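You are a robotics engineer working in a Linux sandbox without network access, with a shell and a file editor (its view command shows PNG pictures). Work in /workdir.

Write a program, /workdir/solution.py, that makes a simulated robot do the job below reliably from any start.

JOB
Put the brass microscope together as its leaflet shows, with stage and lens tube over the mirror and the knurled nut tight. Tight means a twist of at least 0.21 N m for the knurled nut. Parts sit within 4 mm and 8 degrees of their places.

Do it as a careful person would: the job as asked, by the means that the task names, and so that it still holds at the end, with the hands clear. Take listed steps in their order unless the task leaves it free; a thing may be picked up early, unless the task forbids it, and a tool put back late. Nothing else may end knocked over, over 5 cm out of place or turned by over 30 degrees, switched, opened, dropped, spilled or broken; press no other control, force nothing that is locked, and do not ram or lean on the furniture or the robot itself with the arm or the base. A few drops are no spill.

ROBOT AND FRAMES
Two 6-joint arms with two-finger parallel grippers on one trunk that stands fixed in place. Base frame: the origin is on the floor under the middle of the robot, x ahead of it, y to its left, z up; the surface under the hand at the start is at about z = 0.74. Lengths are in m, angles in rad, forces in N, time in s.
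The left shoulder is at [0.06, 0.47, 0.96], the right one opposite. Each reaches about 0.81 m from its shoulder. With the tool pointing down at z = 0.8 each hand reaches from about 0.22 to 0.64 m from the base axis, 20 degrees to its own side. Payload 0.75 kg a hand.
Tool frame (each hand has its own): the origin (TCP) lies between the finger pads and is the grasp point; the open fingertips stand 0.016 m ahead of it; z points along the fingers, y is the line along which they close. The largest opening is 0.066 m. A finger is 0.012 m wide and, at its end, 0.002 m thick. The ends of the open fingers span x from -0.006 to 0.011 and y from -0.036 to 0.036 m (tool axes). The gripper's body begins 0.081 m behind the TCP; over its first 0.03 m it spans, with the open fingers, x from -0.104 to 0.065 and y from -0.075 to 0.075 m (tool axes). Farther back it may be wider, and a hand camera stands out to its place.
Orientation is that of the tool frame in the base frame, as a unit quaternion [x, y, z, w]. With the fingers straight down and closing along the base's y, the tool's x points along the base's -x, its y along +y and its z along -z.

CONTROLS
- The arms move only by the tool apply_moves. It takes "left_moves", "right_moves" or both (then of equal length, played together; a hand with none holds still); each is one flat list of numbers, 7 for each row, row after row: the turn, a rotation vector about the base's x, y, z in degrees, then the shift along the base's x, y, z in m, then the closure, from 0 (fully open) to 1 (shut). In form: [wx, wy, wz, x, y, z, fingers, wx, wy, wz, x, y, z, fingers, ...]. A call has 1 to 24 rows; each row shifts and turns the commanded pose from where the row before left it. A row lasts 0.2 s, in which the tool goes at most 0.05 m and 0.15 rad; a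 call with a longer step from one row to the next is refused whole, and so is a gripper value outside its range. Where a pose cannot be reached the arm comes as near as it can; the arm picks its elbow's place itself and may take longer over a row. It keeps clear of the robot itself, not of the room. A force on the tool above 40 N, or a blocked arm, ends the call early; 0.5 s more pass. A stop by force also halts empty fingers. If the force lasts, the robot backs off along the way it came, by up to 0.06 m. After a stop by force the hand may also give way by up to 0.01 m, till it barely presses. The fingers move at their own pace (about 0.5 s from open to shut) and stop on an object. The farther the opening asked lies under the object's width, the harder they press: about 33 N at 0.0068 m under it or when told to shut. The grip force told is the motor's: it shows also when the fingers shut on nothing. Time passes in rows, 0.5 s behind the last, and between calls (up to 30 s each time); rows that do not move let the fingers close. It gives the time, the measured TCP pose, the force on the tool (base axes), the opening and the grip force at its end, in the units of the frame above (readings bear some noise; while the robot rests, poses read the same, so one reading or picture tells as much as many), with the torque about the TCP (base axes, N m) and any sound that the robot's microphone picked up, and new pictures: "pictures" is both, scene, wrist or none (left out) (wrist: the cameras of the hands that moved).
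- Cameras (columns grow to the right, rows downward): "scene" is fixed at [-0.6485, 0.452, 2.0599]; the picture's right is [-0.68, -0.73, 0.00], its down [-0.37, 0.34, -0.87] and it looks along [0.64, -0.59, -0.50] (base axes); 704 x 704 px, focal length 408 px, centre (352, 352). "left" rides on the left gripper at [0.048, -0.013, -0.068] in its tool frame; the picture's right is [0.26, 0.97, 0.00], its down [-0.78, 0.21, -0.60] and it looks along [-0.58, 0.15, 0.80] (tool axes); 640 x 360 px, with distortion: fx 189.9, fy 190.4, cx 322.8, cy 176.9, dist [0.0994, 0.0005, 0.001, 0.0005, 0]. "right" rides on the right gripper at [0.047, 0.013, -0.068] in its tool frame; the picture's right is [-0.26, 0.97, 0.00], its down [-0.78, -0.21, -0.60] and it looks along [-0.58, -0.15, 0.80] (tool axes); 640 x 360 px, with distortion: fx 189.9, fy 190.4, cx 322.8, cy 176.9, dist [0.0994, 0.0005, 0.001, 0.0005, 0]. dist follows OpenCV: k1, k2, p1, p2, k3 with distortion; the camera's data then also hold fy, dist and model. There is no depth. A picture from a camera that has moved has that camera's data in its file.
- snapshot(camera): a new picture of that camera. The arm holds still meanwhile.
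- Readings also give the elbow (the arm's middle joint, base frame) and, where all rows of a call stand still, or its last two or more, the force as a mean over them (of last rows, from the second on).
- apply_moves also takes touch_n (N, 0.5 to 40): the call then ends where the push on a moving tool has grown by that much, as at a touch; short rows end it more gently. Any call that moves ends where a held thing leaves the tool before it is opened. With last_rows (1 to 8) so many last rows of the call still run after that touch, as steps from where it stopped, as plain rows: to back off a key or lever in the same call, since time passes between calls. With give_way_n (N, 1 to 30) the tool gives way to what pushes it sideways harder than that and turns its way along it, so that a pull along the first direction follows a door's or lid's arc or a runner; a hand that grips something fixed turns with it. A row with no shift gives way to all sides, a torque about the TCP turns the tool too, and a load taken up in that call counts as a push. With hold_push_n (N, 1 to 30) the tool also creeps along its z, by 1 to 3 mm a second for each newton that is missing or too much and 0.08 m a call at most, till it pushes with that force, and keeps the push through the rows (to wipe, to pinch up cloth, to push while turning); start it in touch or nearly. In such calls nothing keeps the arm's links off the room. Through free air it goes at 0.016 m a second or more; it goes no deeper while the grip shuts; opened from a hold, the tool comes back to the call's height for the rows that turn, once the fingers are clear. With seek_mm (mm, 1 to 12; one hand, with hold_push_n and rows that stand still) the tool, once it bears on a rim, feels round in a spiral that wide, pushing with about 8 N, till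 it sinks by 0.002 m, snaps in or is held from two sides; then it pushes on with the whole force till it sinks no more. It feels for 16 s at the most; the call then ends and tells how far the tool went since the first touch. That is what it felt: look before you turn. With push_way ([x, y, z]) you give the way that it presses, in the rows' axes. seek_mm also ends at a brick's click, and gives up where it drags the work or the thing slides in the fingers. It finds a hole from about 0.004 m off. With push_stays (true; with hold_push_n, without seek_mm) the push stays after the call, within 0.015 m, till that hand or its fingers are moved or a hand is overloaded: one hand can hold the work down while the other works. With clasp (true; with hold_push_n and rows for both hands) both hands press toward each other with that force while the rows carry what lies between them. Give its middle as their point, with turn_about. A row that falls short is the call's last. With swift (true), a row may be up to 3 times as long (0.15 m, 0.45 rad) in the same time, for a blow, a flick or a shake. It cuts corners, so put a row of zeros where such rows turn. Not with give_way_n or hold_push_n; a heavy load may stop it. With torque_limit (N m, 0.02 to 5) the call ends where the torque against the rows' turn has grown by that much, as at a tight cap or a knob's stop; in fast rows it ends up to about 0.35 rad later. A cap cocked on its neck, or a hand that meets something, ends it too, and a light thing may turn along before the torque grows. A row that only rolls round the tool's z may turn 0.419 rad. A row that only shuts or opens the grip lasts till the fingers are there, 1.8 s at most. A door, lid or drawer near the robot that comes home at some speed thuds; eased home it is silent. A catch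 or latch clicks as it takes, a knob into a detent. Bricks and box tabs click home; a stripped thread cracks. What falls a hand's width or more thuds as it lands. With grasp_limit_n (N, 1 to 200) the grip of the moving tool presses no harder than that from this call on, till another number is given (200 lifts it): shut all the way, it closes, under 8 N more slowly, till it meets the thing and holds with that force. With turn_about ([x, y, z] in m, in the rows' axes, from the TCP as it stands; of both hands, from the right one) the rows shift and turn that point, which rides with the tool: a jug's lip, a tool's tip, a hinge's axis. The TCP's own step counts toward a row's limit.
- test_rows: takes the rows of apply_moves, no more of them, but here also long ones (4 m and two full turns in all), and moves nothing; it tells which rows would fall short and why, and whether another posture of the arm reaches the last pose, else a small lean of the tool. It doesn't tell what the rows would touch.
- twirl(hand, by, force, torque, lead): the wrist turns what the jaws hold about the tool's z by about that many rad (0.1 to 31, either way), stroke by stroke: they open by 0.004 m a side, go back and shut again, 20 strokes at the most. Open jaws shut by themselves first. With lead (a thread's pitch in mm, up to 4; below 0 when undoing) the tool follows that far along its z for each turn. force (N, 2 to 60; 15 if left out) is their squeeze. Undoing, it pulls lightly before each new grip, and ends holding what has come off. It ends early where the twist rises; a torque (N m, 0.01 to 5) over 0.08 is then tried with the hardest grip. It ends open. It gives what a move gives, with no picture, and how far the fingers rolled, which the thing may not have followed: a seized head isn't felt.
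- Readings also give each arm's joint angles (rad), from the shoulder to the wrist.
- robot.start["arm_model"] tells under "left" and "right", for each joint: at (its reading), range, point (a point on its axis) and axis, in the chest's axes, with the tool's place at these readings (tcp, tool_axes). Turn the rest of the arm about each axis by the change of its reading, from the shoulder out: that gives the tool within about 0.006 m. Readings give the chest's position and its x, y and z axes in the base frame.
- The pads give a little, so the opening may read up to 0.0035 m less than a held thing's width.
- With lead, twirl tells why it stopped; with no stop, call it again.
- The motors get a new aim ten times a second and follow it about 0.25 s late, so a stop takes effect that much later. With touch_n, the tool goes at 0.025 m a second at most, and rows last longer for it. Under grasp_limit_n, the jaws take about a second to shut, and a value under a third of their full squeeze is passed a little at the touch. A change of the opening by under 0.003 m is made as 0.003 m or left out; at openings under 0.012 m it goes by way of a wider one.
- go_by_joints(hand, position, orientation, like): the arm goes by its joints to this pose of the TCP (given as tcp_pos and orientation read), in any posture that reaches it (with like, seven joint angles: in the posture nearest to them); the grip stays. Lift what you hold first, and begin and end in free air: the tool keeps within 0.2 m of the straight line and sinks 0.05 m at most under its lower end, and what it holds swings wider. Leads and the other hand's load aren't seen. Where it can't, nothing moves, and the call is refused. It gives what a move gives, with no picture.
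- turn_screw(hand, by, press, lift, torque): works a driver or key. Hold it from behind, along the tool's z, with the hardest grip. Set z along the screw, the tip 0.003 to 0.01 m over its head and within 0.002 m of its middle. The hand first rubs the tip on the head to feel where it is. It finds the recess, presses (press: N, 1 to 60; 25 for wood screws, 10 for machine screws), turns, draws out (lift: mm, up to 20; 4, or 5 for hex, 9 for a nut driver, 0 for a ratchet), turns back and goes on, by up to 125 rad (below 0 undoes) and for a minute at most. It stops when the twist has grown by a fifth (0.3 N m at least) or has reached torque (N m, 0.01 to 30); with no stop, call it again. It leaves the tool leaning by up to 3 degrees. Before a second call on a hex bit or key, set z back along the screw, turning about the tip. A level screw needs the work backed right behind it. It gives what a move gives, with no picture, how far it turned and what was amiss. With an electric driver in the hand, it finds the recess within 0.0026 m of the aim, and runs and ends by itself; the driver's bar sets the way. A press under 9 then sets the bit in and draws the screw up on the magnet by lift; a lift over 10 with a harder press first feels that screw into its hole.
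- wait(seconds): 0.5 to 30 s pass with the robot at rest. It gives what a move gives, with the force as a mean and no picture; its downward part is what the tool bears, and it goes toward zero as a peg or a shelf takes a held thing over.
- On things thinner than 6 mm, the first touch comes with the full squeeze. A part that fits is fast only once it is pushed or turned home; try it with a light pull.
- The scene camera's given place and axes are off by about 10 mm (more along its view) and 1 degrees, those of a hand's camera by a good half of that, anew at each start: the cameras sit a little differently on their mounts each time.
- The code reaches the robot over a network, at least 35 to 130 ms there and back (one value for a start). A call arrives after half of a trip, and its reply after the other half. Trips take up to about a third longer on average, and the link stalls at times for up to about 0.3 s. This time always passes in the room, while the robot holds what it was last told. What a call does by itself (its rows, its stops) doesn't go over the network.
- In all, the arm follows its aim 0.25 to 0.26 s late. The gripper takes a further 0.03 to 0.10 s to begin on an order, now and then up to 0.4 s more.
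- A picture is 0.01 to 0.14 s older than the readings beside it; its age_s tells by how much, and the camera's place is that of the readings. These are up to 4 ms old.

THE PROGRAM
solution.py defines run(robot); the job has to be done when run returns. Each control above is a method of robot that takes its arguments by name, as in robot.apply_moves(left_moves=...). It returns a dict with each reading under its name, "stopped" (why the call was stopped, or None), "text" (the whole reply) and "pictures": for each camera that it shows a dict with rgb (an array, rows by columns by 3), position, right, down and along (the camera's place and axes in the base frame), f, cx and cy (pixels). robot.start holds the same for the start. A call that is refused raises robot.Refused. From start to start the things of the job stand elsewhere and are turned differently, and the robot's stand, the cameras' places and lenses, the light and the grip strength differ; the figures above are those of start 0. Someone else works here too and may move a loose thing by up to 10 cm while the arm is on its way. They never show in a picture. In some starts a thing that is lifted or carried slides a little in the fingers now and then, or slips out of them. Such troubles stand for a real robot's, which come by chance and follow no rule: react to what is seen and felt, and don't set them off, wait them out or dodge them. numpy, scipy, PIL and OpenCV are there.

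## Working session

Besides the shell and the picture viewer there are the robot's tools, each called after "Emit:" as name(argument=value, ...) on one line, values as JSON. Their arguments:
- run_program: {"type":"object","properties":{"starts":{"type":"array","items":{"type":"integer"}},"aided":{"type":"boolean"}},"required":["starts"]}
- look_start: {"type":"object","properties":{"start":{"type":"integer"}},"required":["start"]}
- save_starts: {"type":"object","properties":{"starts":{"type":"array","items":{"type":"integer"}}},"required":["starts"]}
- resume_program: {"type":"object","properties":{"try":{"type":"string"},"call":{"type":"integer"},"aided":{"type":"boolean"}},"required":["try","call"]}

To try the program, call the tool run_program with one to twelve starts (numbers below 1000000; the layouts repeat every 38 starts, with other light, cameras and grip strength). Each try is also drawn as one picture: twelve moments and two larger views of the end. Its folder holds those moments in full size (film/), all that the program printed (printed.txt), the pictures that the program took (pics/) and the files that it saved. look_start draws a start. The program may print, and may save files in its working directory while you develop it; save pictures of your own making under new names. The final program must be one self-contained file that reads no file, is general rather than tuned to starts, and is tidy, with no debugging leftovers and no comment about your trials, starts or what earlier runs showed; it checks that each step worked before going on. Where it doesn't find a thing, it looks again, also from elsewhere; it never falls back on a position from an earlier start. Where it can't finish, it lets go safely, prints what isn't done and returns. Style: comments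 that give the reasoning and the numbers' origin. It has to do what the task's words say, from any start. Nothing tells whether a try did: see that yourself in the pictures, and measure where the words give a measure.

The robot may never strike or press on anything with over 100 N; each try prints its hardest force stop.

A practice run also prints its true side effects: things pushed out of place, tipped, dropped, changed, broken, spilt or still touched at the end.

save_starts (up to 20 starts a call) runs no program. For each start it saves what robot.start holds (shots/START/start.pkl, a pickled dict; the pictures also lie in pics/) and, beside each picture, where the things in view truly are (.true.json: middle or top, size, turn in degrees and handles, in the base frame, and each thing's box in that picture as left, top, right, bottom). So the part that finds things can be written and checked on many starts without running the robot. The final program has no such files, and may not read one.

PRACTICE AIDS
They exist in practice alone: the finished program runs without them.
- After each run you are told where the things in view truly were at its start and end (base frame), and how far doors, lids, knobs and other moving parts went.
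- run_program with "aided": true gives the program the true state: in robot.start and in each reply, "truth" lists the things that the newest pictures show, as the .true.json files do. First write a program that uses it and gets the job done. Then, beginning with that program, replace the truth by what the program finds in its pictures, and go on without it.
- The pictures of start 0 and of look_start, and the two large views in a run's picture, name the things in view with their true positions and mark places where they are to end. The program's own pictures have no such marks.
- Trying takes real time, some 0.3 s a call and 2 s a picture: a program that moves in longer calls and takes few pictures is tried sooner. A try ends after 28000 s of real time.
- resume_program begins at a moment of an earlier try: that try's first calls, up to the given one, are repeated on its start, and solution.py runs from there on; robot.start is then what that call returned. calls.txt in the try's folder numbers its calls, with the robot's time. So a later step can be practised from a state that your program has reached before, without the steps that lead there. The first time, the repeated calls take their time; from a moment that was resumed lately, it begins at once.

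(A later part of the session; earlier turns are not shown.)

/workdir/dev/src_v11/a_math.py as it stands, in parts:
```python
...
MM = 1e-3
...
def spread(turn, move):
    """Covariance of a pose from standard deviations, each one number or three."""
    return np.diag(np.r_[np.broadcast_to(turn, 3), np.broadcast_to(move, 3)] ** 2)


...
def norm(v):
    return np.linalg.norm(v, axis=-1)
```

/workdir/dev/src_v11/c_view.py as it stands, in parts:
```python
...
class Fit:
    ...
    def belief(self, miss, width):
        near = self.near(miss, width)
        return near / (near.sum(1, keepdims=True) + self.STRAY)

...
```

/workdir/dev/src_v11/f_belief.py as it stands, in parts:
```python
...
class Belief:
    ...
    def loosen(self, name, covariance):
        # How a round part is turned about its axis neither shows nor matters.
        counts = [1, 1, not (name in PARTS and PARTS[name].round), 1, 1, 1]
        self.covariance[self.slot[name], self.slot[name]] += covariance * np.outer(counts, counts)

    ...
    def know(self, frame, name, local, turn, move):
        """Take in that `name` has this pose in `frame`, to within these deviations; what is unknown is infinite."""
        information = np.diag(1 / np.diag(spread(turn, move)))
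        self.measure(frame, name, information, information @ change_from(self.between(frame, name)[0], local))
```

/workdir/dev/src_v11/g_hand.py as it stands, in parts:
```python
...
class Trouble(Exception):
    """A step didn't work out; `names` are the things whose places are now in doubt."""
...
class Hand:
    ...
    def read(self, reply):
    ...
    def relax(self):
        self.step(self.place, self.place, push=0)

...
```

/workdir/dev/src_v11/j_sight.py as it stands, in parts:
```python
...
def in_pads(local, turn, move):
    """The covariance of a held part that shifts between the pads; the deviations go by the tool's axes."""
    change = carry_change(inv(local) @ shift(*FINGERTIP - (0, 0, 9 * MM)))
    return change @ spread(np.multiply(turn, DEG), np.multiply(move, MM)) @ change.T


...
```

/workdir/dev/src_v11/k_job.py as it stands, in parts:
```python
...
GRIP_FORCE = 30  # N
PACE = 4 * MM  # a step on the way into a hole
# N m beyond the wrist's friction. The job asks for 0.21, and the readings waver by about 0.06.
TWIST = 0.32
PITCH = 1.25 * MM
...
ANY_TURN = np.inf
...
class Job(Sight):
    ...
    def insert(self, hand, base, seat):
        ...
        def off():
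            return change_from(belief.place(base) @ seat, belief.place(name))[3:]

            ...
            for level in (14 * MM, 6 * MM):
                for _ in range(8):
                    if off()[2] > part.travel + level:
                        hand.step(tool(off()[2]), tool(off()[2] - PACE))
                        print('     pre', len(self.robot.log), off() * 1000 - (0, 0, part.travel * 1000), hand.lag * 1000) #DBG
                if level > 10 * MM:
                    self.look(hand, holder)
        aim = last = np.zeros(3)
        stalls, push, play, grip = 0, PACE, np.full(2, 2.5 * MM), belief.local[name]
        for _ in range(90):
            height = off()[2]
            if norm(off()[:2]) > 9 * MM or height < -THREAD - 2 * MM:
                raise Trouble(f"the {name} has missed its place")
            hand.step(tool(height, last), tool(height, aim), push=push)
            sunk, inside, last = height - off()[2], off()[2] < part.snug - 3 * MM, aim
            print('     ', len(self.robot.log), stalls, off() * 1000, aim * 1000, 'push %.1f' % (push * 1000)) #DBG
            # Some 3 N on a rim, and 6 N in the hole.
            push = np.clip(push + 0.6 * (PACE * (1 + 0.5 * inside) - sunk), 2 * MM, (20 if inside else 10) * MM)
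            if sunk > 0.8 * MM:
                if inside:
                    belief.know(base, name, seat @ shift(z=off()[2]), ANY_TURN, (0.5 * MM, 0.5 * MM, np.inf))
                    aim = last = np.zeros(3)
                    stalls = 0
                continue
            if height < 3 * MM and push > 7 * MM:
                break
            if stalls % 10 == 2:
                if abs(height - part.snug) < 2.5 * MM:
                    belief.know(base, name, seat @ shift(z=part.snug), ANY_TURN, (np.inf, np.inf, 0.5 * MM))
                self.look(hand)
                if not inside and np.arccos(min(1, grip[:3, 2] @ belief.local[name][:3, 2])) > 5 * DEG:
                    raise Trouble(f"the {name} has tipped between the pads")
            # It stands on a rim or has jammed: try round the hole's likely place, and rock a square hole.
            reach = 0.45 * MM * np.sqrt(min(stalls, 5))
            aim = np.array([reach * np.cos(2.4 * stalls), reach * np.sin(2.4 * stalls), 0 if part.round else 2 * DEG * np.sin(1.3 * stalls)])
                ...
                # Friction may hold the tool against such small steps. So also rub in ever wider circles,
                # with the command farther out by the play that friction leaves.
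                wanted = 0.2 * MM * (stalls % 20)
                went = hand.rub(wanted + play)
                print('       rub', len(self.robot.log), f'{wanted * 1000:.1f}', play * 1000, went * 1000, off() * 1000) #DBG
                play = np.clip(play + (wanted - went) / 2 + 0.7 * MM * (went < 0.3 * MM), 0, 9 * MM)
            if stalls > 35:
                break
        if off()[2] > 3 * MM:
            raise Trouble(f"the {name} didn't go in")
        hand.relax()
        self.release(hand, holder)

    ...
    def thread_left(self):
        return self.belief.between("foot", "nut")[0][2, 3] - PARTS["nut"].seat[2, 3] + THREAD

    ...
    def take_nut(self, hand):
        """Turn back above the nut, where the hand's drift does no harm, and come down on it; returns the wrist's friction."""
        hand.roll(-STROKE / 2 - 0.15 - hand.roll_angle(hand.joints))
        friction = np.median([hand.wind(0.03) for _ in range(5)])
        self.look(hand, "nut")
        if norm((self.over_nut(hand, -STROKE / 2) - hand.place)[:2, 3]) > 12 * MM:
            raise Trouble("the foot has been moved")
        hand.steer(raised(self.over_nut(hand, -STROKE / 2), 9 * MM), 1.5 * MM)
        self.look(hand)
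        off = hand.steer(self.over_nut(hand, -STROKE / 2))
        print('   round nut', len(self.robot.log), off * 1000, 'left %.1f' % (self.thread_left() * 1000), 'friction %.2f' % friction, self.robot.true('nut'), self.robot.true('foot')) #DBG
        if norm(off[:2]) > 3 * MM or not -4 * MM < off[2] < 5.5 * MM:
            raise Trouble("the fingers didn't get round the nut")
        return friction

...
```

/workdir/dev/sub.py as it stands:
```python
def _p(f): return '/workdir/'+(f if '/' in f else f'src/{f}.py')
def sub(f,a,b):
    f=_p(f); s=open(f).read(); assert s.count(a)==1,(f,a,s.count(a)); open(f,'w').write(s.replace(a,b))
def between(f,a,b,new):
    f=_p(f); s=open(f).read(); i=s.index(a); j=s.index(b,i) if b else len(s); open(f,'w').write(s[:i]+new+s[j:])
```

```bash
cd /workdir; cat src/h_plan.py
```

```text
# ------------------------------------------------------------------ planning
CELL = 4 * MM
CORNER = np.array([0.12, -0.52])  # of the part of the table that the hands can reach
CELLS = np.array([190, 280])
TURNS = about(2, np.arange(24) * 15 * DEG)
HOVER = 45 * MM  # over a thing before it is taken, and after it is left
ABOVE_ENTRY = 28 * MM
# Costs are in units of about one radian of lean.
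EXTRA_MOVE, IN_THE_WAY = 2.5, 4.0


def cells_of(points):
    """The index of each point's cell in a map of the table."""
    index = np.clip(np.rint((points[..., :2] - CORNER) / CELL), 0, CELLS - 1).astype(int)
    return index[..., 0], index[..., 1]


def distance_map(points):
    empty = np.ones(CELLS, bool)
    empty[cells_of(points)] = False
    return ndimage.distance_transform_edt(empty) * CELL if len(points) else np.ones(CELLS)


def aimed(lean, heading):
    """The tool pointing down with its x to this heading, the wrist leaning that way."""
    return rot(z=heading) @ rot(y=lean) @ rot(x=np.pi)


def lean_of(tools):
    return np.arccos(np.clip(-tools[..., 2, 2], -1, 1))


class Grip:
    """The tool's pose in a part's frame at one of its holds."""

    def __init__(self, tool, hold):
        self.tool, self.hold = tool, hold


@functools.lru_cache
def grips(name):
    """The grips at which only the pads touch the part."""
    part, found = PARTS[name], []
    rests = [rest @ turn for rest in part.rests for turn in TURNS[::12 if part.round else 24]]
    for hold in part.holds:
        turns = [aimed(lean, side) for side in hold.sides for lean in np.arange(-135, 140, 5) * DEG]
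        for turn in turns or [aimed(np.pi / 2, 0) @ rot(z=way * np.pi / 2) for way in (1, -1)]:
            tool = pose(turn, hold.pinch) @ shift(*(0, 0, hold.depth) - FINGERTIP)
            # However the part rests under the tool, the fingertips' corners, 5 mm from their middle, stay above the table.
            for rest in rests:
                across, level, down = (rest @ tool)[2, :3]
                if down < -0.4 and abs(level) < 0.3:
                    low = apply(rest @ tool, FINGERTIP)[2] - 5 * MM * abs(across) - (hold.opening / 2 + 2 * MM) * abs(level) - TABLE
                    tool = shift(*rest[2, :3] * np.clip(0.5 * MM - low, 0, hold.depth + 1 * MM)) @ tool
            if (PALM.distance(part.points, tool).min() > 3 * MM
                    and jaws(round(hold.width / MM)).distance(part.points, tool).min() > -1.5 * MM):
                found.append(Grip(tool, hold))
    return found


# The nut is turned with the tool's own axis on the screw, and the fingertips 6 mm above the nut's underside.
TURNING_GRIP = Grip(pose(aimed(0, 0), (0, 0, 6 * MM + FINGERTIP[2])), PARTS["nut"].holds[0])


class Stop:
    """One end of a move: the part's place, the hand's way down to it, and the loose parts in that way."""

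    def __init__(self, cost=np.inf, place=None, sweep=(), blockers=()):
        self.cost, self.place, self.sweep, self.blockers = cost, place, list(sweep), set(blockers)


class Move:
    """One hand takes a thing by `grip` and leaves it on the "table", in the "block" or at its "seat"."""

    def __init__(self, name, hand, grip, start, end, onto):
        self.name, self.hand, self.grip, self.start, self.end, self.onto = name, hand, grip, start, end, onto
        self.cost = start.cost + end.cost
        self.blockers, self.sweep = start.blockers | end.blockers, start.sweep + end.sweep


def cost_of(choice):
    return choice.cost


class Scene:
    """The things at given places, for trying moves out.

    clutter: points on everything that isn't part of the kit. table: the map of the
    cells that are known to be bare table or to lie under a part. caution: how much
    more room than usual a hand wants, in m; less if that is below zero."""

    def __init__(self, hands, places, clutter, table, caution=0.0):
        self.hands, self.places, self.clutter, self.table, self.caution = hands, places, clutter, table, caution
        self.clouds = {name: apply(place, PARTS[name].points) for name, place in places.items()}
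        self.loose = {name for name in ORDER if name in places and self.clouds[name][:, 2].min() < TABLE + 3 * MM}
        self.clouds["clutter"] = clutter

    def but(self, warier=0.0, **places):
        return Scene(self.hands, {**self.places, **places}, self.clutter, self.table, self.caution + warier)

    def at_turn_of(self, name):
        return self.but(**{other: self.seat_of(other) for other in ORDER[:ORDER.index(name)]})

    def seat_of(self, name):
        return self.places["foot"] @ PARTS[name].seat

    def seated(self, name):
        """By the job's 4 mm and 8 degrees. Only the mirror has room to be off by a little; the others are in or out."""
        if not {name, "foot"} <= set(self.places) or any(hand.holds == name for hand in self.hands.values()):
            return False
        off = difference(self.seat_of(name), self.places[name])
        if name == "nut":
            off[5] -= np.clip(off[5], -THREAD, 0)
        turn = np.arccos(min(1, self.places[name][2, 2])) if PARTS[name].round else norm(off[:3])
        # Till the nut is tight the arm droops, and sizes are known to about a millimetre.
        return norm(off[3:]) < 4.5 * MM and turn < (6 if name == "mirror" else 8) * DEG

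    def lift_for(self, name):
        """How far a thing has to go straight up from where it is to be free."""
        if name == "foot":
            return 2 * HOVER
        off = (self.places[name] - self.seat_of(name))[:3, 3]
        return max(HOVER, PARTS[name].travel + ABOVE_ENTRY - off[2]) if norm(off[:2]) < 8 * MM < off[2] + 0.02 else HOVER

    def gaps(self, body, place, skip=()):
        """The distance to the table and to each thing nearby."""
        gaps = {"table": apply(place, body.corners)[:, 2].min() - TABLE}
        middle = apply(place, body.middle)
        for name, cloud in self.clouds.items():
            if name not in skip:
                offset = cloud - middle
                near = cloud[np.einsum("ij,ij->i", offset, offset) < (body.radius + 20 * MM) ** 2]
                if len(near):
                    gaps[name] = body.distance(near, place).min()
        return gaps

    def bodies(self, hand, joints, gap):
        """The arm's bodies with their places, and the least distance that each should keep."""
        frames = hand.arm.frames(joints + hand.belief.offset[hand.side])
        return [(PALM, frames[-1], 7 * MM), (jaws(round(gap / MM)), frames[-1], 1.5 * MM), (FOREARM, frames[3], 7 * MM)]

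    def clearance(self, hand, joints, gap, carried=None):
        """The least distance that the arm, and a part (name, pose in the tool) with it, keep from anything."""
        bodies = [(body, place) for body, place, _ in self.bodies(hand, joints, gap)]
        if carried:
            bodies.append((PARTS[carried[0]].body, bodies[0][1] @ carried[1]))
        gaps = [min(self.gaps(body, place, carried[:1] if carried else ()).values()) for body, place in bodies]
        return min(*gaps, hand.arm.off_platform(joints) + 10 * MM)

    def way(self, hand, goal, gap, carried=None):
        """Joint positions that lead to `goal`: up, across and down, no higher than it takes."""
        ends = np.array([hand.joints, goal])
        wanted = min(20 * MM, *[self.clearance(hand, end, gap, carried) - 2 * MM for end in ends])
        heights = hand.arm.tool(ends)[:, 2, 3]
        best = (-np.inf, None)
        # An empty hand crosses above the tallest loose part, in case one has been moved.
        far = norm(np.diff(hand.arm.tool(ends)[:, :2, 3], axis=0))[0] > 0.03
        lowest = max(heights.max(), TABLE + 0.15 * (far and not carried))
        levels = np.arange(lowest, max(1.12, lowest + 0.01), 0.03)
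        for level in levels if far and heights.min() < TABLE + 0.2 else [0, *levels]:
            up, down = (hand.arm.lifted(end, np.linspace(0, max(0, level - z), 6)) for end, z in zip(ends, heights))
            corners = np.vstack([up, down[::-1]])
            way = np.vstack([np.linspace(a, b, 2 + int(np.abs(b - a).max() / 0.02)) for a, b in zip(corners, corners[1:])])
            # About every 2 cm that the palm's farthest corner goes.
            steps = difference(hand.arm.tool(way[:-1]), hand.arm.tool(way[1:]))
            gone = np.cumsum(norm(steps[:, 3:]) + 0.15 * norm(steps[:, :3])) // 0.02
            least = np.inf
            for joints in way[1:][np.diff(gone, prepend=0) > 0]:
                least = min(least, self.clearance(hand, joints, gap, carried))
                if least < best[0]:
                    break
            if least > best[0]:
                best = (least, way)
            if least >= wanted:
                break
        if best[0] < min(wanted, 3 * MM) - 3 * MM:
            raise Trouble(f"the {hand.side} hand has no free way")
        return best[1]

    def strain(self, hand, tools, rise):
        """The cost of tool poses that are reached from `rise` above; infinite beyond the arm's reach."""
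        joints = hand.joints_for(np.stack([tools, raised(tools, rise)]))
        room = hand.arm.room(joints).min(0) - self.caution / Arm.FOREARM
        wrist = tools[..., :3, 3] - Arm.HAND * tools[..., :3, 2]
        # The palm would lie on the table, or the wrist come near the robot's mast.
        cramped = (wrist[..., 2] < TABLE + 0.1) | (norm(wrist[..., :2]) < 0.2)
        # A leaning wrist gives way under a push. Of the two ways to lean, the camera sees more from below.
        cost = lean_of(tools) ** 2 + 0.3 * np.maximum(0, tools[..., 2, 0]) + 0.04 * np.abs(joints[0, ..., 5])
        # Fingers that don't close level would wedge a lying part against the table.
        cost += 5 * np.abs(tools[..., 2, 1])
        return np.where((room > 0.02) & ~cramped, cost + 3 * np.maximum(0, 0.3 - room), np.inf)

    def in_sight(self, hand, name, grip, place):
        """The share of the fixed things round a held part that the camera sees past the part and the fingers."""
        camera = grip.tool @ mount(hand.side)
        points = np.vstack([self.clouds[other][::12] for other in set(self.places) - self.loose - {name}])
        points = apply(inv(place @ camera), points[norm(points[:, :2] - place[:2, 3]) < 0.12])
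        nearby = [(PARTS[name].solids, inv(camera)), (fingers(round(grip.hold.width / MM)), inv(mount(hand.side)))]
        framed = (np.abs(points[:, :2]) < FIELD * points[:, 2:]).all(1)
        return np.mean(framed & np.isinf(cast(nearby, points / norm(points)[:, None])[0]))

    def check(self, hand, name, grip, place, rise, cost):
        """The stop with the part at this place, if no more than loose parts are in the way."""
        part, sweep, hit, tight = PARTS[name], [], set(), 0
        in_hole = apply(place, part.body.corners)[:, 2].min() > TABLE + 3 * MM
        arrives = not np.allclose(place[:3, 2:], self.places[name][:3, 2:], atol=2 * MM)
        for height in np.linspace(0, rise, 2 + int(rise / 0.05)):
            joints = hand.joints_for(raised(place @ grip.tool, height))
            if hand.arm.off_platform(joints) < 0:
                return Stop()
            for body, at, margin in self.bodies(hand, joints, grip.hold.opening):
                for other, gap in self.gaps(body, at, [name]).items():
                    least = margin + self.caution
                    if margin < 2 * MM and other == "table":
                        # The fingertips may come down to the table.
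                        least = -np.inf if gap > 0 else np.inf
                    elif margin < 2 * MM:
                        # They may brush the foot or the block where a part sits in it.
                        least = margin if other in self.loose else min(least, margin) - 3.5 * MM * (in_hole and other in ("foot", "block"))
                    if gap < least:
                        hit.add(other)
                    else:
                        tight = max(tight, max(least, -2 * MM) + 5 * MM - gap if least > -1 else 0)
                sweep.append((body, at))
                if hit - self.loose:
                    return Stop()
            if arrives:
                gaps = self.gaps(part.body, raised(place, height), [name])
                hit |= {other for other in self.loose if gaps.get(other, 1) < 8 * MM}
                sweep.append((part.body, raised(place, height)))
        if arrives and in_hole:
            # Nothing is fitted blind.
            share = self.in_sight(hand, name, grip, raised(place, part.travel + 14 * MM))
            cost += 4 * max(0, 0.3 - share) if share > 0.06 else np.inf
        return Stop(cost + 120 * tight + IN_THE_WAY * len(hit) + grip.hold.risk, place, sweep, hit)

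    def stop(self, hand, name, grip, place, rise):
        """The best stop at this place; a round part may be taken from any side."""
        places = place @ TURNS if PARTS[name].round else place[None]
        # One mishap may be chance; after that, other grips get their turn.
        mishaps = sum(part == name and other.tool[:3, 2] @ grip.tool[:3, 2] > 0.93 for part, other in hand.tried)
        costs, best = self.strain(hand, places @ grip.tool, rise) + 0.4 * max(0, mishaps - 1), Stop()
        for number in np.argsort(costs):
            if costs[number] >= best.cost:
                break
            best = min(best, self.check(hand, name, grip, places[number], rise, costs[number]), key=cost_of)
        return best

    def takes(self, name):
        """Each hand and grip that can take the part, with the stop there."""
        for hand in self.hands.values():
            if hand.holds == name:
                yield hand, Grip(inv(hand.belief.local[name]), hand.hold), Stop(0, self.places[name])
                return
        for hand in self.hands.values():
            for grip in grips(name):
                stop = self.stop(hand, name, grip, self.places[name], self.lift_for(name))
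                if stop.cost < np.inf:
                    yield hand, grip, stop

    def fitting(self, hand, name, grip):
        """The stop at the part's seat."""
        return Stop() if grip.hold.risk else self.stop(hand, name, grip, self.seat_of(name), PARTS[name].travel + ABOVE_ENTRY)

    def spots(self, name):
        """Places where the part can be left for a while: the poses, what they are on and their costs."""
        part = PARTS[name]
        spots = []
        if name == "mirror":
            spots += [(self.seat_of(name) @ turn, "seat", 0.5) for turn in TURNS]
            if "block" in self.places:
                spots += [(self.places["block"] @ PEG_HOLE @ turn, "block", 0.0) for turn in TURNS]
        taken = distance_map(np.vstack([cloud for other, cloud in self.clouds.items() if other != name]))
        room = np.minimum(taken, ndimage.distance_transform_edt(self.table) * CELL)
        grid = CORNER + CELL * np.stack(np.meshgrid(*[np.arange(0, n, 7) for n in CELLS]), -1).reshape(-1, 2)
        grid = grid[room[cells_of(grid)] > 28 * MM]
        tilt = np.arccos(np.clip(self.places[name][2, 2], -1, 1))
        for rest in part.rests[name == "mirror":]:
            # A part is laid down only as it lies already, or as a step from upside down towards upright.
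            alike = abs(np.arccos(rest[2, 2]) - tilt) < 5 * DEG and (part.round or rest[2, :3] @ self.places[name][2, :3] > 0.98)
            if rest[2, 2] < 0.99 and not alike and np.arccos(rest[2, 2]) > tilt - 20 * DEG:
                continue
            if part.round and tilt > 170 * DEG and rest[2, 2] < 0.99:
                # Near the table the hand can't tip it by more than a right angle; it settles the rest of the way.
                pinch = part.holds[0].pinch
                rest = rest @ shift(*pinch) @ about(1, -np.arcsin(rest[2, 2])) @ shift(*-pinch)
            for turn in TURNS[:1] if part.round and abs(rest[2, 2]) > 0.99 else TURNS[::2]:
                base = turn @ rest
                base[:2, 3] -= apply(base, part.holds[0].pinch)[:2]
                outline = apply(base, part.points[::1 + len(part.points) // 40])[:, :2]
                free = room[cells_of(grid[:, None] + outline)].min(1)
                to_work = norm(grid - apply(self.places["foot"], (0.04, 0, 0))[:2])
                costs = (30 * np.maximum(0, 35 * MM - free) + norm(grid - self.places[name][:2, 3])
                         + 100 * part.height * np.maximum(0, 0.17 - to_work))
                spots += [(shift(*at) @ base, "table", cost) for at, cost in zip(grid[free > 16 * MM], costs[free > 16 * MM])]
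        return spots

    def relay(self, name, takes, keep_clear=(), later=None):
        """The best move to a spot from which the part can go on to its seat in the `later` scene; None if there is none."""
        part, spots, later = PARTS[name], self.spots(name), later or self.at_turn_of(name)
        if not spots or not takes:
            return None
        places, own = np.array([spot[0] for spot in spots]), np.array([spot[2] for spot in spots])
        spins = TURNS[::2] if part.round else TURNS[:1]
        fits = [(hand, grip, later.fitting(hand, name, grip)) for hand in self.hands.values() for grip in grips(name)]
        if self.places[name][2, 2] < 0.9:
            # For a fallen part, it's also of use if the next move can stand it up.
            fits += [(hand, grip, Stop(EXTRA_MOVE + 1 + grip.hold.risk + 2 * lean_of(grip.tool) ** 2))
                     for hand, grip, _ in fits if 25 * DEG < lean_of(grip.tool) < 50 * DEG]
        legs = (self, takes), (later, [each for each in fits if each[2].cost < np.inf])
        costs = [np.array([self.strain(hand, places[:, None] @ (spins @ grip.tool), HOVER).min(1) + stop.cost
                           for hand, grip, stop in ends]).reshape(-1, len(spots)) for _, ends in legs]
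        # Without a next move in sight, it helps to bring the part nearer to upright, and to between the hands.
        aimless = 12 + 6 * np.arccos(np.clip(places[:, 2, 2], -1, 1)) + 5 * norm(places[:, :2, 3] - (0.33, 0))
        hopes = own + costs[0].min(0) + np.minimum(costs[1].min(0, initial=np.inf), aimless)
        best, least, tried = None, np.inf, 0
        for spot in np.argsort(hopes):
            if hopes[spot] >= least - 0.05 or tried > 80:
                break
            points = apply(places[spot], part.points)
            if any(body.distance(points, at).min() < 20 * MM for body, at in keep_clear):
                continue
            tried += 1
            now, onward = (min((Move(name, hand, grip, stop, scene.stop(hand, name, grip, places[spot], HOVER), spots[spot][1])
                                for hand, grip, stop in (ends[number] for number in np.argsort(cost[:, spot])[:6])),
                               key=cost_of, default=Stop()) for (scene, ends), cost in zip(legs, costs))
            total = own[spot] + now.cost + min(onward.cost, aimless[spot])
            if total < least:
                best, least = now, total
        if best:
            best.cost = least + EXTRA_MOVE
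        return best

    def plan(self, name):
        """The first move of the cheapest way to bring a part to its seat, or None."""
        takes = list(self.takes(name))
        best = min((Move(name, hand, grip, stop, self.fitting(hand, name, grip), "seat") for hand, grip, stop in takes),
                   key=cost_of, default=Stop())
        if best.cost > EXTRA_MOVE + 0.5:
            best = min(best, self.relay(name, takes) or best, key=cost_of)
        return best if best.cost < np.inf else None

    def unblocked(self, move, keep_clear=(), depth=3):
        """The move itself, or first the one that takes a loose part out of its way."""
        if move is None or not move.blockers:
            return move
        if depth == 0:
            return None
        keep_clear = [*keep_clear, *move.sweep]
        after = self.but(**{move.name: move.end.place})
        moves = [self.relay(name, list(self.takes(name)), keep_clear, after.at_turn_of(name)) for name in sorted(move.blockers)]
        best = min(filter(None, moves), key=lambda each: (len(each.blockers), each.cost), default=None)
        return self.unblocked(best, keep_clear, depth - 1)

    def with_foresight(self, move, names):
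        """The move itself, or first the one that fetches one of these parts, if that would hardly be within reach after it."""
        after = self.but(4 * MM, **{move.name: move.end.place})
        for name in sorted(self.loose.intersection(names) - {move.name} - move.blockers):
            if not any(after.takes(name)):
                early = self.unblocked(self.relay(name, list(self.takes(name)), move.sweep, after.at_turn_of(name)), move.sweep)
                if early:
                    return early
        return self.unblocked(move)

    def turning_room(self, hand, foot):
        """A hand's joint room, with the tool upright over the post of a foot at these places."""
        tools = foot[..., None, :, :] @ PARTS["nut"].seat @ TURNS[::6] @ TURNING_GRIP.tool
        return hand.arm.room(hand.joints_for(raised(tools, 0.03))).max(-1)

    def slipping(self, goals):
        """For each place and each grip on the post, the cost of the pull that friction alone has to carry.

        That is about as much as the pads can hold on steel, so they had better push with their faces."""
        by = (goals - self.places["foot"])[..., None, :3, 3]
        along = np.array([self.places["foot"][:3, :3] @ grip.tool[:3, 1] for grip in grips("foot")])
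        return 80 * np.maximum(0, norm(np.cross(by, along)) - 0.45 * norm(by))

    def slide(self, goal):
        """The best way to slide the foot to this place by its post."""
        start, best, every = self.places["foot"], Stop(), grips("foot")
        way = straight(start, goal, 0.02, 12 * DEG)
        for hand in self.hands.values():
            costs = self.strain(hand, way[[0, -1], None] @ np.array([grip.tool for grip in every]), 2 * HOVER).sum(0)
            costs += self.slipping(goal)
            for number in np.argsort(costs)[:6]:
                if costs[number] < best.cost:
                    stops = [self.check(hand, "foot", every[number], place, 2 * HOVER, 0) for place in way]
                    if all(stop.cost < np.inf for stop in stops):
                        blockers = set().union(*[stop.blockers for stop in stops])
                        end = Stop(costs[number] + IN_THE_WAY * len(blockers), goal, sum([stop.sweep for stop in stops], []), blockers)
                        best = min(best, Move("foot", hand, every[number], Stop(0, start), end, "table"), key=cost_of)
        return best

    def plan_foot(self):
        """Where the foot should stand: the move that slides it there, or None if it stands well.

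        Far from both shoulders the tool can't stand upright over the post, as the nut needs it to."""
        start = self.places["foot"]
        steps = np.arange(-10, 11) * 0.02
        # The grip on the post can only turn the foot while it slides.
        goals = np.array([moved(start, np.array([0, 0, turn * DEG, x, y, 0])) for x in steps for y in steps
                          for turn in (0, -15, 15, -30, 30) if abs(turn) * 3 * MM <= np.hypot(x, y)])
        room = np.max([self.turning_room(hand, goals) for hand in self.hands.values()], 0)
        goals, room = goals[room > 0.17], room[room > 0.17]
        whole = difference(np.broadcast_to(start, goals.shape), goals)
        outline = PARTS["foot"].points[PARTS["foot"].points[:, 2] < 12 * MM][::4]
        ways = np.stack([apply(moved(start, by * part), outline) for by in whole for part in np.linspace(0.2, 1, 5)])
        swept = cells_of(ways.reshape(len(goals), -1, 3))
        costs = 6 * norm(whole[:, 3:]) + 0.5 * np.abs(whole[:, 2]) + 8 * np.maximum(0, 0.3 - room)
        costs += np.where(norm(whole) > 1e-6, EXTRA_MOVE / 2 + np.where(self.table[swept].all(1), 0, np.inf), 0)
        in_the_way = np.zeros(len(goals))
        for name, cloud in self.clouds.items():
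            if name in self.loose or name in ("block", "clutter"):
                distances = distance_map(cloud)
                limit = min(12 * MM, distances[cells_of(apply(start, outline))].min() - 1 * MM)
                in_the_way += np.where(distances[swept].min(1) < limit, IN_THE_WAY if name in self.loose else np.inf, 0)
        tools = start @ np.array([grip.tool for grip in grips("foot")])
        taking = np.min([self.strain(hand, tools, 2 * HOVER) for hand in self.hands.values()], 0)
        sliding = np.where(norm(whole) > 1e-6, (self.slipping(goals) + 1.5 * taking).min(1), 0)
        hopes = costs + in_the_way + sliding + self.mirror_hopes(goals)
        best, least = None, np.inf
        for number in np.argsort(hopes)[:25]:
            if hopes[number] >= least - 0.3:
                break
            move = self.slide(goals[number]) if norm(whole[number]) > 1e-6 else Stop(0)
            total = costs[number] + move.cost
            if total < least:
                # Parts that are in the foot's way will have been moved by then.
                mirror = self.but(foot=goals[number], **{name: shift(z=-1) for name in move.blockers}).plan("mirror")
                total += mirror.cost if mirror else 50
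            if total < least:
                best, least = move, total
        if best is None:
            raise Trouble("there is no place for the foot where a hand can turn the nut")
        return best if isinstance(best, Move) else None

    def mirror_hopes(self, feet):
        """Roughly what the mirror's move costs for a foot at each of these places."""
        seats, hopes = feet @ PARTS["mirror"].seat, np.full(len(feet), EXTRA_MOVE + 2.0)
        for hand in self.hands.values():
            for grip in grips("mirror"):
                # Only a wrist that leans away from the post clears it.
                if grip.tool[0, 2] < -0.17:
                    taking = self.strain(hand, self.places["mirror"] @ grip.tool, HOVER)
                    hopes = np.minimum(hopes, taking + self.strain(hand, seats @ grip.tool, HOVER))
        return hopes
```

```bash
cd /workdir; grep -h "rests \[" runs/03[3-8]*/dbg.txt | grep -v "\[foot" | sed 's/[][]/ /g' | awk '{print $8, $7, $11}' | sort | awk '{n[$1]++; s[$1]=s[$1] " " $2 "(" $3 ")"} END{for(k in n) print k, s[k]}'; grep -h -A9 INSPECT runs/038_start1/dbg.txt
```

```text
column  -0.01(0.84) -0.03(0.84) 0.17(0.84) 0.31(0.84) 0.47(0.84) 0.68(0.84) 0.76(0.84) 0.77(0.84) 0.85(0.84) 0.87(0.84) 0.88(0.84) 1.4(0.84) 1.46(0.84) 1.8(0.84) 1.94(0.84) 2.04(0.84) 2.5(0.84) 3.57(0.84)
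nut  -0.13(0.747) -0.19(0.889) 0.12(0.747) 0.13(0.889) 0.25(0.889) 0.77(0.889) 0.79(0.889) 0.93(0.889) 0.98(0.889) 1.(0.889) 1.02(0.889) 1.1(0.889) 1.15(0.889) 1.25(0.889) 1.29(0.889) 1.45(0.889) 1.48(0.889) 1.52(0.889) 1.7(0.889) 1.79(0.889)
mirror  0.5(0.77) 0.65(0.77) 0.94(0.77) 1.09(0.77) 1.17(0.77) 1.39(0.77) 1.41(0.77) 1.5(0.77) 1.54(0.77) 1.58(0.77) 1.67(0.77) 1.69(0.77) 1.7(0.77) 1.7(0.77) 1.8(0.77) 1.89(0.77) 2.06(0.77) 2.17(0.77) 3.3(0.77) 4.5(0.77)
eyepiece  -0.01(0.757) -0.24(0.752) -5.59(0.752) 0.12(0.757) 0.59(0.931) 1.26(0.931) 1.46(0.931) 1.8(0.931) 1.88(0.931) 1.93(0.931) 2.04(0.931) 2.15(0.931) 2.21(0.931) 2.22(0.931) 2.26(0.931) 2.29(0.931) 2.44(0.931) 2.48(0.931) 2.56(0.931) 2.95(0.931) 3.1(0.931) 3.46(0.931) 3.66(0.931)
arm  0.01(0.752) 0.04(0.752) 0.08(0.752) 0.14(0.867) 0.15(0.752) 0.51(0.867) 1.48(0.867) 1.67(0.867) 1.71(0.867) 1.8(0.867) 1.86(0.867) 2.12(0.867) 2.13(0.867) 2.22(0.867) 2.24(0.867) 2.28(0.867) 2.36(0.867) 2.45(0.867) 2.56(0.867) 2.59(0.867) 2.98(0.867) 3.01(0.867)
tube  -0.11(0.879) 0.21(0.795) 0.21(0.879) 0.6(0.879) 1.15(0.879) 1.25(0.879) 1.27(0.879) 1.29(0.879) 1.43(0.879) 1.58(0.879) 2.04(0.879) 2.17(0.879) 2.19(0.879) 2.57(0.879) 2.63(0.879) 2.64(0.879) 2.74(0.879) 2.8(0.879) 3.4(0.879)
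stage  -0.01(0.812) -0.06(0.812) -0.2(0.812) -0.33(0.812) -0.51(0.812) 0.04(0.812) 0.15(0.749) 0.35(0.812) 0.49(0.812) 0.57(0.812) 0.95(0.812) 1.09(0.812) 1.14(0.812) 1.39(0.812) 1.51(0.812) 1.68(0.812) 2.12(0.812) 2.31(0.812) 2.5(0.812)
INSPECT 992 mir [0. 0. 0. 0. 0. 0.]
 sta [-0.04  1.28  0.13  0.53 -0.46  0.89]
 col [  2.53   0.98 150.49  -0.62   0.2   -0.09]
 arm [-1.29 -0.14 -0.47  0.39  0.17  0.48]
 nut [  0.72   0.21 135.04   0.42   0.17  -7.48]
 tub [ -0.63  -0.06 -90.27   0.03  -0.27   0.73]
 eye [  1.6    0.4  -45.1    1.05   1.48   1.62]
 {'foot': 0, 'stage': 0, 'arm': 0, 'nut': 0, 'tube': 0, 'block': 0, 'mirror': 0, 'column': 0, 'eyepiece': 0}
     side view 995 left 0.72 60 0.8 [mirror [0.344, 0.065, 0.77] -96 t0] [foot [0.362, 0.064, 0.814] -95 t0]
     side view 997 left 0.87 75 0.4 [mirror [0.344, 0.065, 0.77] -96 t0] [foot [0.362, 0.064, 0.814] -95 t0]
```

```bash
cd /workdir; cat src/d_parts.py; cat src/f_belief.py
```

```text
# ------------------------------------------------------------------ the kit
# All sizes are in mm and were measured in pictures of the parts. A part's frame
# is the one it has in the microscope: z up, x from the post towards the mirror,
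# the origin at its lowest level.
TABLE = 0.74
OPTICAL_AXIS = 60.0  # from the post


class Hold:
    """A way to pinch a part: the point between the pads, `depth` behind the fingertips, and the part's width there.

    sides: the headings that the tool's x may have in the part's frame; with none, the pads take
    its two ends. spare: how much wider the fingers open. A hold with some risk will do for moving
    the part about, but not for fitting it."""

    def __init__(self, pinch, depth, width, sides=(0,), risk=0.0, spare=16):
        self.pinch, self.depth, self.sides, self.risk = np.multiply(pinch, MM), depth * MM, np.multiply(sides, DEG), risk
        self.width, self.opening = width * MM, (width + spare) * MM


class Part:
    """A thing's shape, the ways to hold it and its place in the microscope.

    seat: where its origin ends in the foot's frame. base: the part that takes it.
    travel: how far it goes down to the seat from where it may first touch, and
    from where it fits snugly."""

    def __init__(self, solids, holds=(), seat=(0, 0, 0), base="foot", travel=(0, 0), round=False):
        self.solids, self.body, self.holds, self.round = solids, Body(solids), holds, round
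        self.seat, self.base = pose(at=np.multiply(seat, MM)), base
        self.travel, self.snug = np.multiply(travel, MM)
        points = np.vstack([solid.skin(4 * MM) for solid in solids])
        self.points = points[np.unique(np.rint(points / (5 * MM)), axis=0, return_index=True)[1]]
        self.height = points[:, 2].max()
        # For finding it in pictures: points inside, with their materials, and points close round it.
        points = np.random.default_rng(0).uniform(points.min(0) - 9 * MM, points.max(0) + 9 * MM, (20000, 3))
        stuff = self.stuff_at(points)
        solid = np.isin(stuff, (BRASS, BLACK, STEEL, RED))
        self.inside, self.stuff = points[solid][:120], stuff[solid][:120]
        self.around = points[np.abs(self.body.distance(points) - 7 * MM) < 2 * MM][:200]
        self.outward = self.around - self.points[norm(self.around[:, None] - self.points).argmin(1)]
        self.colour = max((BRASS, BLACK, RED), key=list(self.stuff).count)
        self.rests = self.ways_to_rest(points[solid].mean(0))

    def stuff_at(self, points):
        return np.max([np.where(solid.contains(points), solid.stuff, -1) for solid in self.solids], 0)

    def ways_to_rest(self, centre):
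        """Its poses on the table: upright first, then on every other side that has the centre of mass over it."""
        hull, rests = Hull(self.body.corners), [shift(z=TABLE)]
        ends_alike = (self.stuff_at(self.inside * (1, -1, -1) + (0, 0, self.height)) == self.stuff).all()
        for plane in hull.planes[np.argsort(-hull.planes @ np.r_[centre, 1])]:
            up = -plane[:3]
            alike = [abs(rest[2, 2] - up[2]) < 0.2 if self.round else rest[2, :3] @ up > 0.9 for rest in rests]
            if hull.contains(centre + up * (plane @ np.r_[centre, 1])) and not any(alike) and not (ends_alike and up[2] < -0.5):
                turn = rot(y=-np.arccos(np.clip(up[2], -1, 1))) @ rot(z=0 if self.round else -np.arctan2(up[1], up[0]))
                rests.append(pose(turn, (0, 0, TABLE - plane[3])))
        return rests


def on_swivel(points):
    """The mirror's disc leans by 40 degrees about an axis 32.6 mm above the peg's end."""
    return points @ rot(y=40 * DEG).T + (0, 0, 32.6)


PARTS = {
    "foot": Part([
        Solid(BLACK, slab((-24.1, 22.7), (-49.7, 49.7), 16.9, 4.2, 8, 5.3)),
        *[Solid(BLACK, slab((12.7, 110.3), y, 18.9, 8, 8.8, 5.9)) for y in ((27.2, 50), (-50, -27.2))],
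        Solid(BLACK, box((51.2, 68.8), (-30, 30), (0, 4.8))),
        Solid(BRASS, drum(17.8, 4.8, 19.5, OPTICAL_AXIS), drum(6.8, 5.8, 19.5, OPTICAL_AXIS)),
        Solid(BRASS, drum(35.8, 18.9, 20.8)),
        Solid(BRASS, drum(23, 20.8, 60.1)),
        Solid(BRASS, drum(33.5, 60.1, 63.4)),
        Solid(STEEL, np.vstack([square(11.9, 63.4, 130.7), square(7.5, 131.2, 132.6)])),
        Solid(STEEL, lathe((7.5, 132.6), (7.5, 147.7), (5.9, 148.5))),
    ], [Hold((0, 0, 78), 10, 11.9, (0, 90, 180, 270))]),
    "block": Part([
        Solid(RED, box((-85, 85), (-30, 30), (0, 33.5))),
        *[Solid(SHADE, drum(d, 32.5, 33.6, x)) for d, x in ((10, 56), (19.8, 0), (24.9, -55))],
    ]),
    "mirror": Part([
        Solid(BRASS, drum(6.5, 0, 14)),
        Solid(BRASS, box((-5.7, 5.7), (-19.3, 19.3), (14, 15.6))),
        *[Solid(BRASS, box((-5.7, 5.7), (side * 17.3, side * 19.3), (15.6, 38.4))) for side in (1, -1)],
        Solid(BRASS, on_swivel(drum(33, -2, 2))),
        Solid(ANY, on_swivel(drum(30, 0, 2.2))),
    ], [Hold((0, 0, 30), 11, 38.5, (0, 180)), *[Hold((0, y, 21), 5, 11.4, (90, 270), risk=2) for y in (18.3, -18.3)]],
        seat=(OPTICAL_AXIS, 0, 6), travel=(13.5, 13.5)),
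    "stage": Part([
        Solid(BLACK, square(25.5, 0, 17.9), square(12.3, 0, 17.9)),
        Solid(BLACK, box((12.75, 24.1), (-13, 13), (0, 4.4))),
        Solid(BLACK, box((24.1, 92), (-35, 35), (0, 4.5)), drum(15.3, 0, 4.5, OPTICAL_AXIS)),
        *[Solid(STEEL, box((35.4, 74.1), (side * 21.6, side * 26.5), (4.5, 5.6))) for side in (1, -1)],
    ], [Hold((0, 0, 14), 7.5, 25.5, (90, 270)), Hold((1, 0, 11), 9, 25.5, (0, 180), risk=0.5),
        Hold((0, 0, 15), 6.5, 36, (45, 135, 225, 315), risk=0.5),
        # By the plate, with one finger in its hole.
        *[Hold((OPTICAL_AXIS, y, 4), 6, 29.3, (0, 180), risk=3, spare=10) for y in (20.3, -20.3)],
        Hold((78.8, 0, 4), 6, 26.3, (90, 270), risk=3, spare=10)], seat=(0, 0, 63.7), travel=(84.8, 67.5)),
    "column": Part([
        Solid(BRASS, drum(24.8, 0, 34.3), drum(17.2, 0, 34.3)),
    ], [Hold((0, 0, 20), 11, 24.8), Hold((0, 0, 17), 3, 34.3, (), risk=2, spare=12)], seat=(0, 0, 81.7), travel=(66.8, 49.5), round=True),
    "arm": Part([
        Solid(BRASS, square(25.5, 0, 17.7), square(12.3, 0, 17.7)),
        Solid(BRASS, box((12.75, 44.5), (-6.6, 6.6), (2.6, 14.9))),
        Solid(BRASS, drum(33.8, 0, 24, OPTICAL_AXIS), drum(23.9, 0, 24, OPTICAL_AXIS)),
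    ], [Hold((1, 0, 11), 9, 25.5, (0, 180)),
        Hold((OPTICAL_AXIS, 0, 18), 7, 33.8, (0, 25, 50, 130, 155, 180, 205, 230, 310, 335), risk=0.5)],
        seat=(0, 0, 115.8), travel=(32.7, 15.4)),
    # The nut's seat is where it meets the thread.
    "nut": Part([
        Solid(BRASS, drum(29.6, 4.3, 15), drum(7.9, 4.3, 15)),
        Solid(BRASS, drum(16, 0, 4.3), drum(7.9, 0, 4.3)),
    ], [Hold((0, 0, 11), 6.5, 29.6)], seat=(0, 0, 141), travel=(7.5, 7.5), round=True),
    "tube": Part([
        Solid(STEEL, drum(12.2, 0, 16.1)),
        Solid(BRASS, lathe((16.7, 16.1), (23.4, 19.9), (23.4, 56.4))),
        Solid(BLACK, drum(33, 56.4, 60.8)),
        Solid(BRASS, drum(23.4, 60.8, 111), drum(18.8, 81, 111)),
    ], [Hold((0, 0, 90), 12, 23.4), Hold((0, 0, 36), 8, 23.4, risk=2)],
        seat=(OPTICAL_AXIS, 0, 83.4), base="arm", travel=(56.4, 36.5), round=True),
    "eyepiece": Part([
        Solid(STEEL, drum(17.6, 0, 20.6)),
        Solid(BLACK, drum(26.3, 20.6, 32.3)),
        Solid(STEEL, drum(9.9, 31.3, 32.4)),
    ], [Hold((0, 0, 27), 8, 26.3), Hold((0, 0, 16), 4, 32.4, (), risk=2, spare=12)],
        seat=(OPTICAL_AXIS, 0, 173.8), base="tube", travel=(20.6, 20.6), round=True),
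}
PEG_HOLE = shift(56 * MM, 0, 20 * MM)  # where the mirror stands in the block
THREAD = 7.5 * MM  # how far the nut is screwed down
ORDER = ("mirror", "stage", "column", "arm", "nut", "tube", "eyepiece")  # the leaflet's


# ------------------------------------------------------------------ belief
# The tool truly lies some degrees and millimetres from where the motors read it.
# Nearly all of that is a fixed offset in each joint and in the camera's mount;
# what is left (the "slack") changes as the posture does.
JOINT_DOUBT = np.array([1.1, 0.7, 0.8, 2.5, 1.8, 2.2]) * DEG
MOUNT_DOUBT = spread(0.5 * DEG, np.array([3.5, 3.5, 8]) * MM)
SLACK = spread(0.22 * DEG, 1.0 * MM)
SLACK_MEMORY = 2.0  # rad of joint travel


class Belief:
    """Where everything is, as one extended Kalman filter.

    Each frame hangs on a parent: the room (None), an arm, a tool or the foot. So
    a picture of any known thing also corrects the arm that took it."""

    def __init__(self):
        self.parent, self.local, self.slot = {}, {}, {}
        self.covariance = np.zeros((0, 0))
        self.read, self.offset = {}, {}
        for side in SIDES:
            self.offset[side] = np.zeros(6)
            self.reserve(side + " arm", np.diag(JOINT_DOUBT ** 2))
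            self.add(side, side + " arm", np.eye(4), SLACK)
            self.add(side + " camera", side, mount(side), MOUNT_DOUBT)

    def reserve(self, name, covariance):
        if name not in self.slot:
            self.slot[name] = slice(len(self.covariance), len(self.covariance) + 6)
            self.covariance = np.pad(self.covariance, (0, 6))
        slot = self.slot[name]
        self.covariance[slot] = self.covariance[:, slot] = 0
        self.covariance[slot, slot] = covariance

    def add(self, name, parent, local, covariance):
        self.parent[name], self.local[name] = parent, local
        self.reserve(name, covariance)

    def forget(self, name):
        self.parent.pop(name, None)

    def things(self):
        return [name for name in PARTS if name in self.parent]

    def loosen(self, name, covariance):
        # How a round part is turned about its axis neither shows nor matters.
        counts = [1, 1, not (name in PARTS and PARTS[name].round), 1, 1, 1]
        self.covariance[self.slot[name], self.slot[name]] += covariance * np.outer(counts, counts)

    def set_joints(self, side, joints):
        kept = np.exp(-norm(joints - self.read.get(side, joints)) / SLACK_MEMORY)
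        self.read[side] = joints
        self.local[side] = changed(np.eye(4), kept * change_from(np.eye(4), self.local[side]))
        self.covariance[self.slot[side]] *= kept
        self.covariance[:, self.slot[side]] *= kept
        self.loosen(side, (1 - kept ** 2) * SLACK)

    def locate(self, name):
        """A frame's pose in the room, and how it changes with the filter's state."""
        slope = np.zeros((6, len(self.covariance)))
        if name is None:
            return np.eye(4), slope
        if name not in self.parent:
            side = name.split()[0]
            joints = self.read[side] + self.offset[side]
            slope[:, self.slot[name]] = ARMS[side].slopes(joints)
            return ARMS[side].tool(joints), slope
        place, slope = self.locate(self.parent[name])
        slope = carry_change(inv(self.local[name])) @ slope
        slope[:, self.slot[name]] += np.eye(6)
        return place @ self.local[name], slope

    def place(self, name):
        if name is None:
            return np.eye(4)
        if name not in self.parent:
            side = name.split()[0]
            return ARMS[side].tool(self.read[side] + self.offset[side])
        return self.place(self.parent[name]) @ self.local[name]

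    def between(self, frame, name):
        """The pose of `name` in `frame`, and how it changes with the state."""
        (a, a_slope), (b, b_slope) = self.locate(frame), self.locate(name)
        return inv(a) @ b, b_slope - carry_change(inv(b) @ a) @ a_slope

    def doubt(self, frame, name):
        slope = self.between(frame, name)[1]
        return slope @ self.covariance @ slope.T

    def hang(self, name, parent):
        """From now on the thing moves with this parent."""
        self.local[name], slope = self.between(parent, name)
        self.parent[name] = parent
        change = np.eye(len(self.covariance))
        change[self.slot[name]] = slope
        self.covariance = change @ self.covariance @ change.T

    def measure(self, frame, name, information, pull, noise=np.zeros((6, 6))):
        """Take in a measurement of `name` in `frame`; pull is the information times its difference from the belief."""
        slope = self.between(frame, name)[1]
        across = self.covariance @ slope.T
        gain = across @ np.linalg.inv(np.eye(6) + information @ (slope @ across + noise))
        self.covariance -= gain @ information @ across.T
        self.covariance = (self.covariance + self.covariance.T) / 2
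        step = gain @ pull
        for side in SIDES:
            self.offset[side] = self.offset[side] + step[self.slot[side + " arm"]]
        for each in self.parent:
            self.local[each] = changed(self.local[each], step[self.slot[each]])

    def know(self, frame, name, local, turn, move):
        """Take in that `name` has this pose in `frame`, to within these deviations; what is unknown is infinite."""
        information = np.diag(1 / np.diag(spread(turn, move)))
        self.measure(frame, name, information, information @ change_from(self.between(frame, name)[0], local))
```

```bash
cd /workdir; export OMP_NUM_THREADS=1 OPENBLAS_NUM_THREADS=1; grep -n "def spread" -A8 src/a_math.py; python3 - <<'EOF'
exec(open('dev/sub.py').read())
sub('k_job',"stalls, push, play, grip = 0, PACE, np.full(2, 2.5 * MM), belief.local[name]","stalls, push, play, grip = 0, PACE, np.array([2.5, 5]) * MM, belief.local[name]")
sub('k_job',"""            if height < 3 * MM and push > 7 * MM:
                break
""","""            if push > 7 * MM and height < (HOME if stalls > 5 else 3 * MM):
                break
""")
sub('k_job',"0, 9 * MM)\n            if stalls > 35:","0, 11 * MM)\n            if stalls > 35:")
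sub('k_job',"""        if off()[2] > 3 * MM:
            raise Trouble(f"the {name} didn't go in")
        hand.relax()
""","""        if off()[2] > HOME:
            raise Trouble(f"the {name} didn't go in")
        hand.relax()
        # So deep in its hole it drops home when let go, which tells its height better than the hand does.
        belief.loosen(name, spread(0, (0, 0, 2 * MM)))
        belief.know(base, name, seat, ANY_TURN, (np.inf, np.inf, MM))
""")
sub('k_job',"PACE = 4 * MM  # a step on the way into a hole\n","PACE = 4 * MM  # a step on the way into a hole\nHOME = 5 * MM  # the lowest rim is 7.5 mm above its seat, and a held part's height is sure to about 2 mm\n")
sub('k_job',"""        if norm(off[:2]) > 3 * MM or not -4 * MM < off[2] < 5.5 * MM:
""","""        # Any lower, and the fingertips might catch the arm under the nut.
        if norm(off[:2]) > 3 * MM or not -4 * MM - self.thread_left() / 2 < off[2] < 5.5 * MM:
""")
EOF
sh dev/build.sh
```

```text
84:def spread(turn, move):
85-    """Covariance of a pose from standard deviations, each one number or three."""
86-    return np.diag(np.r_[np.broadcast_to(turn, 3), np.broadcast_to(move, 3)] ** 2)
87-
88-
89-def heading(p):
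90-    return np.arctan2(p[1, 0], p[0, 0])
91-
92-
2607 solution.py
```

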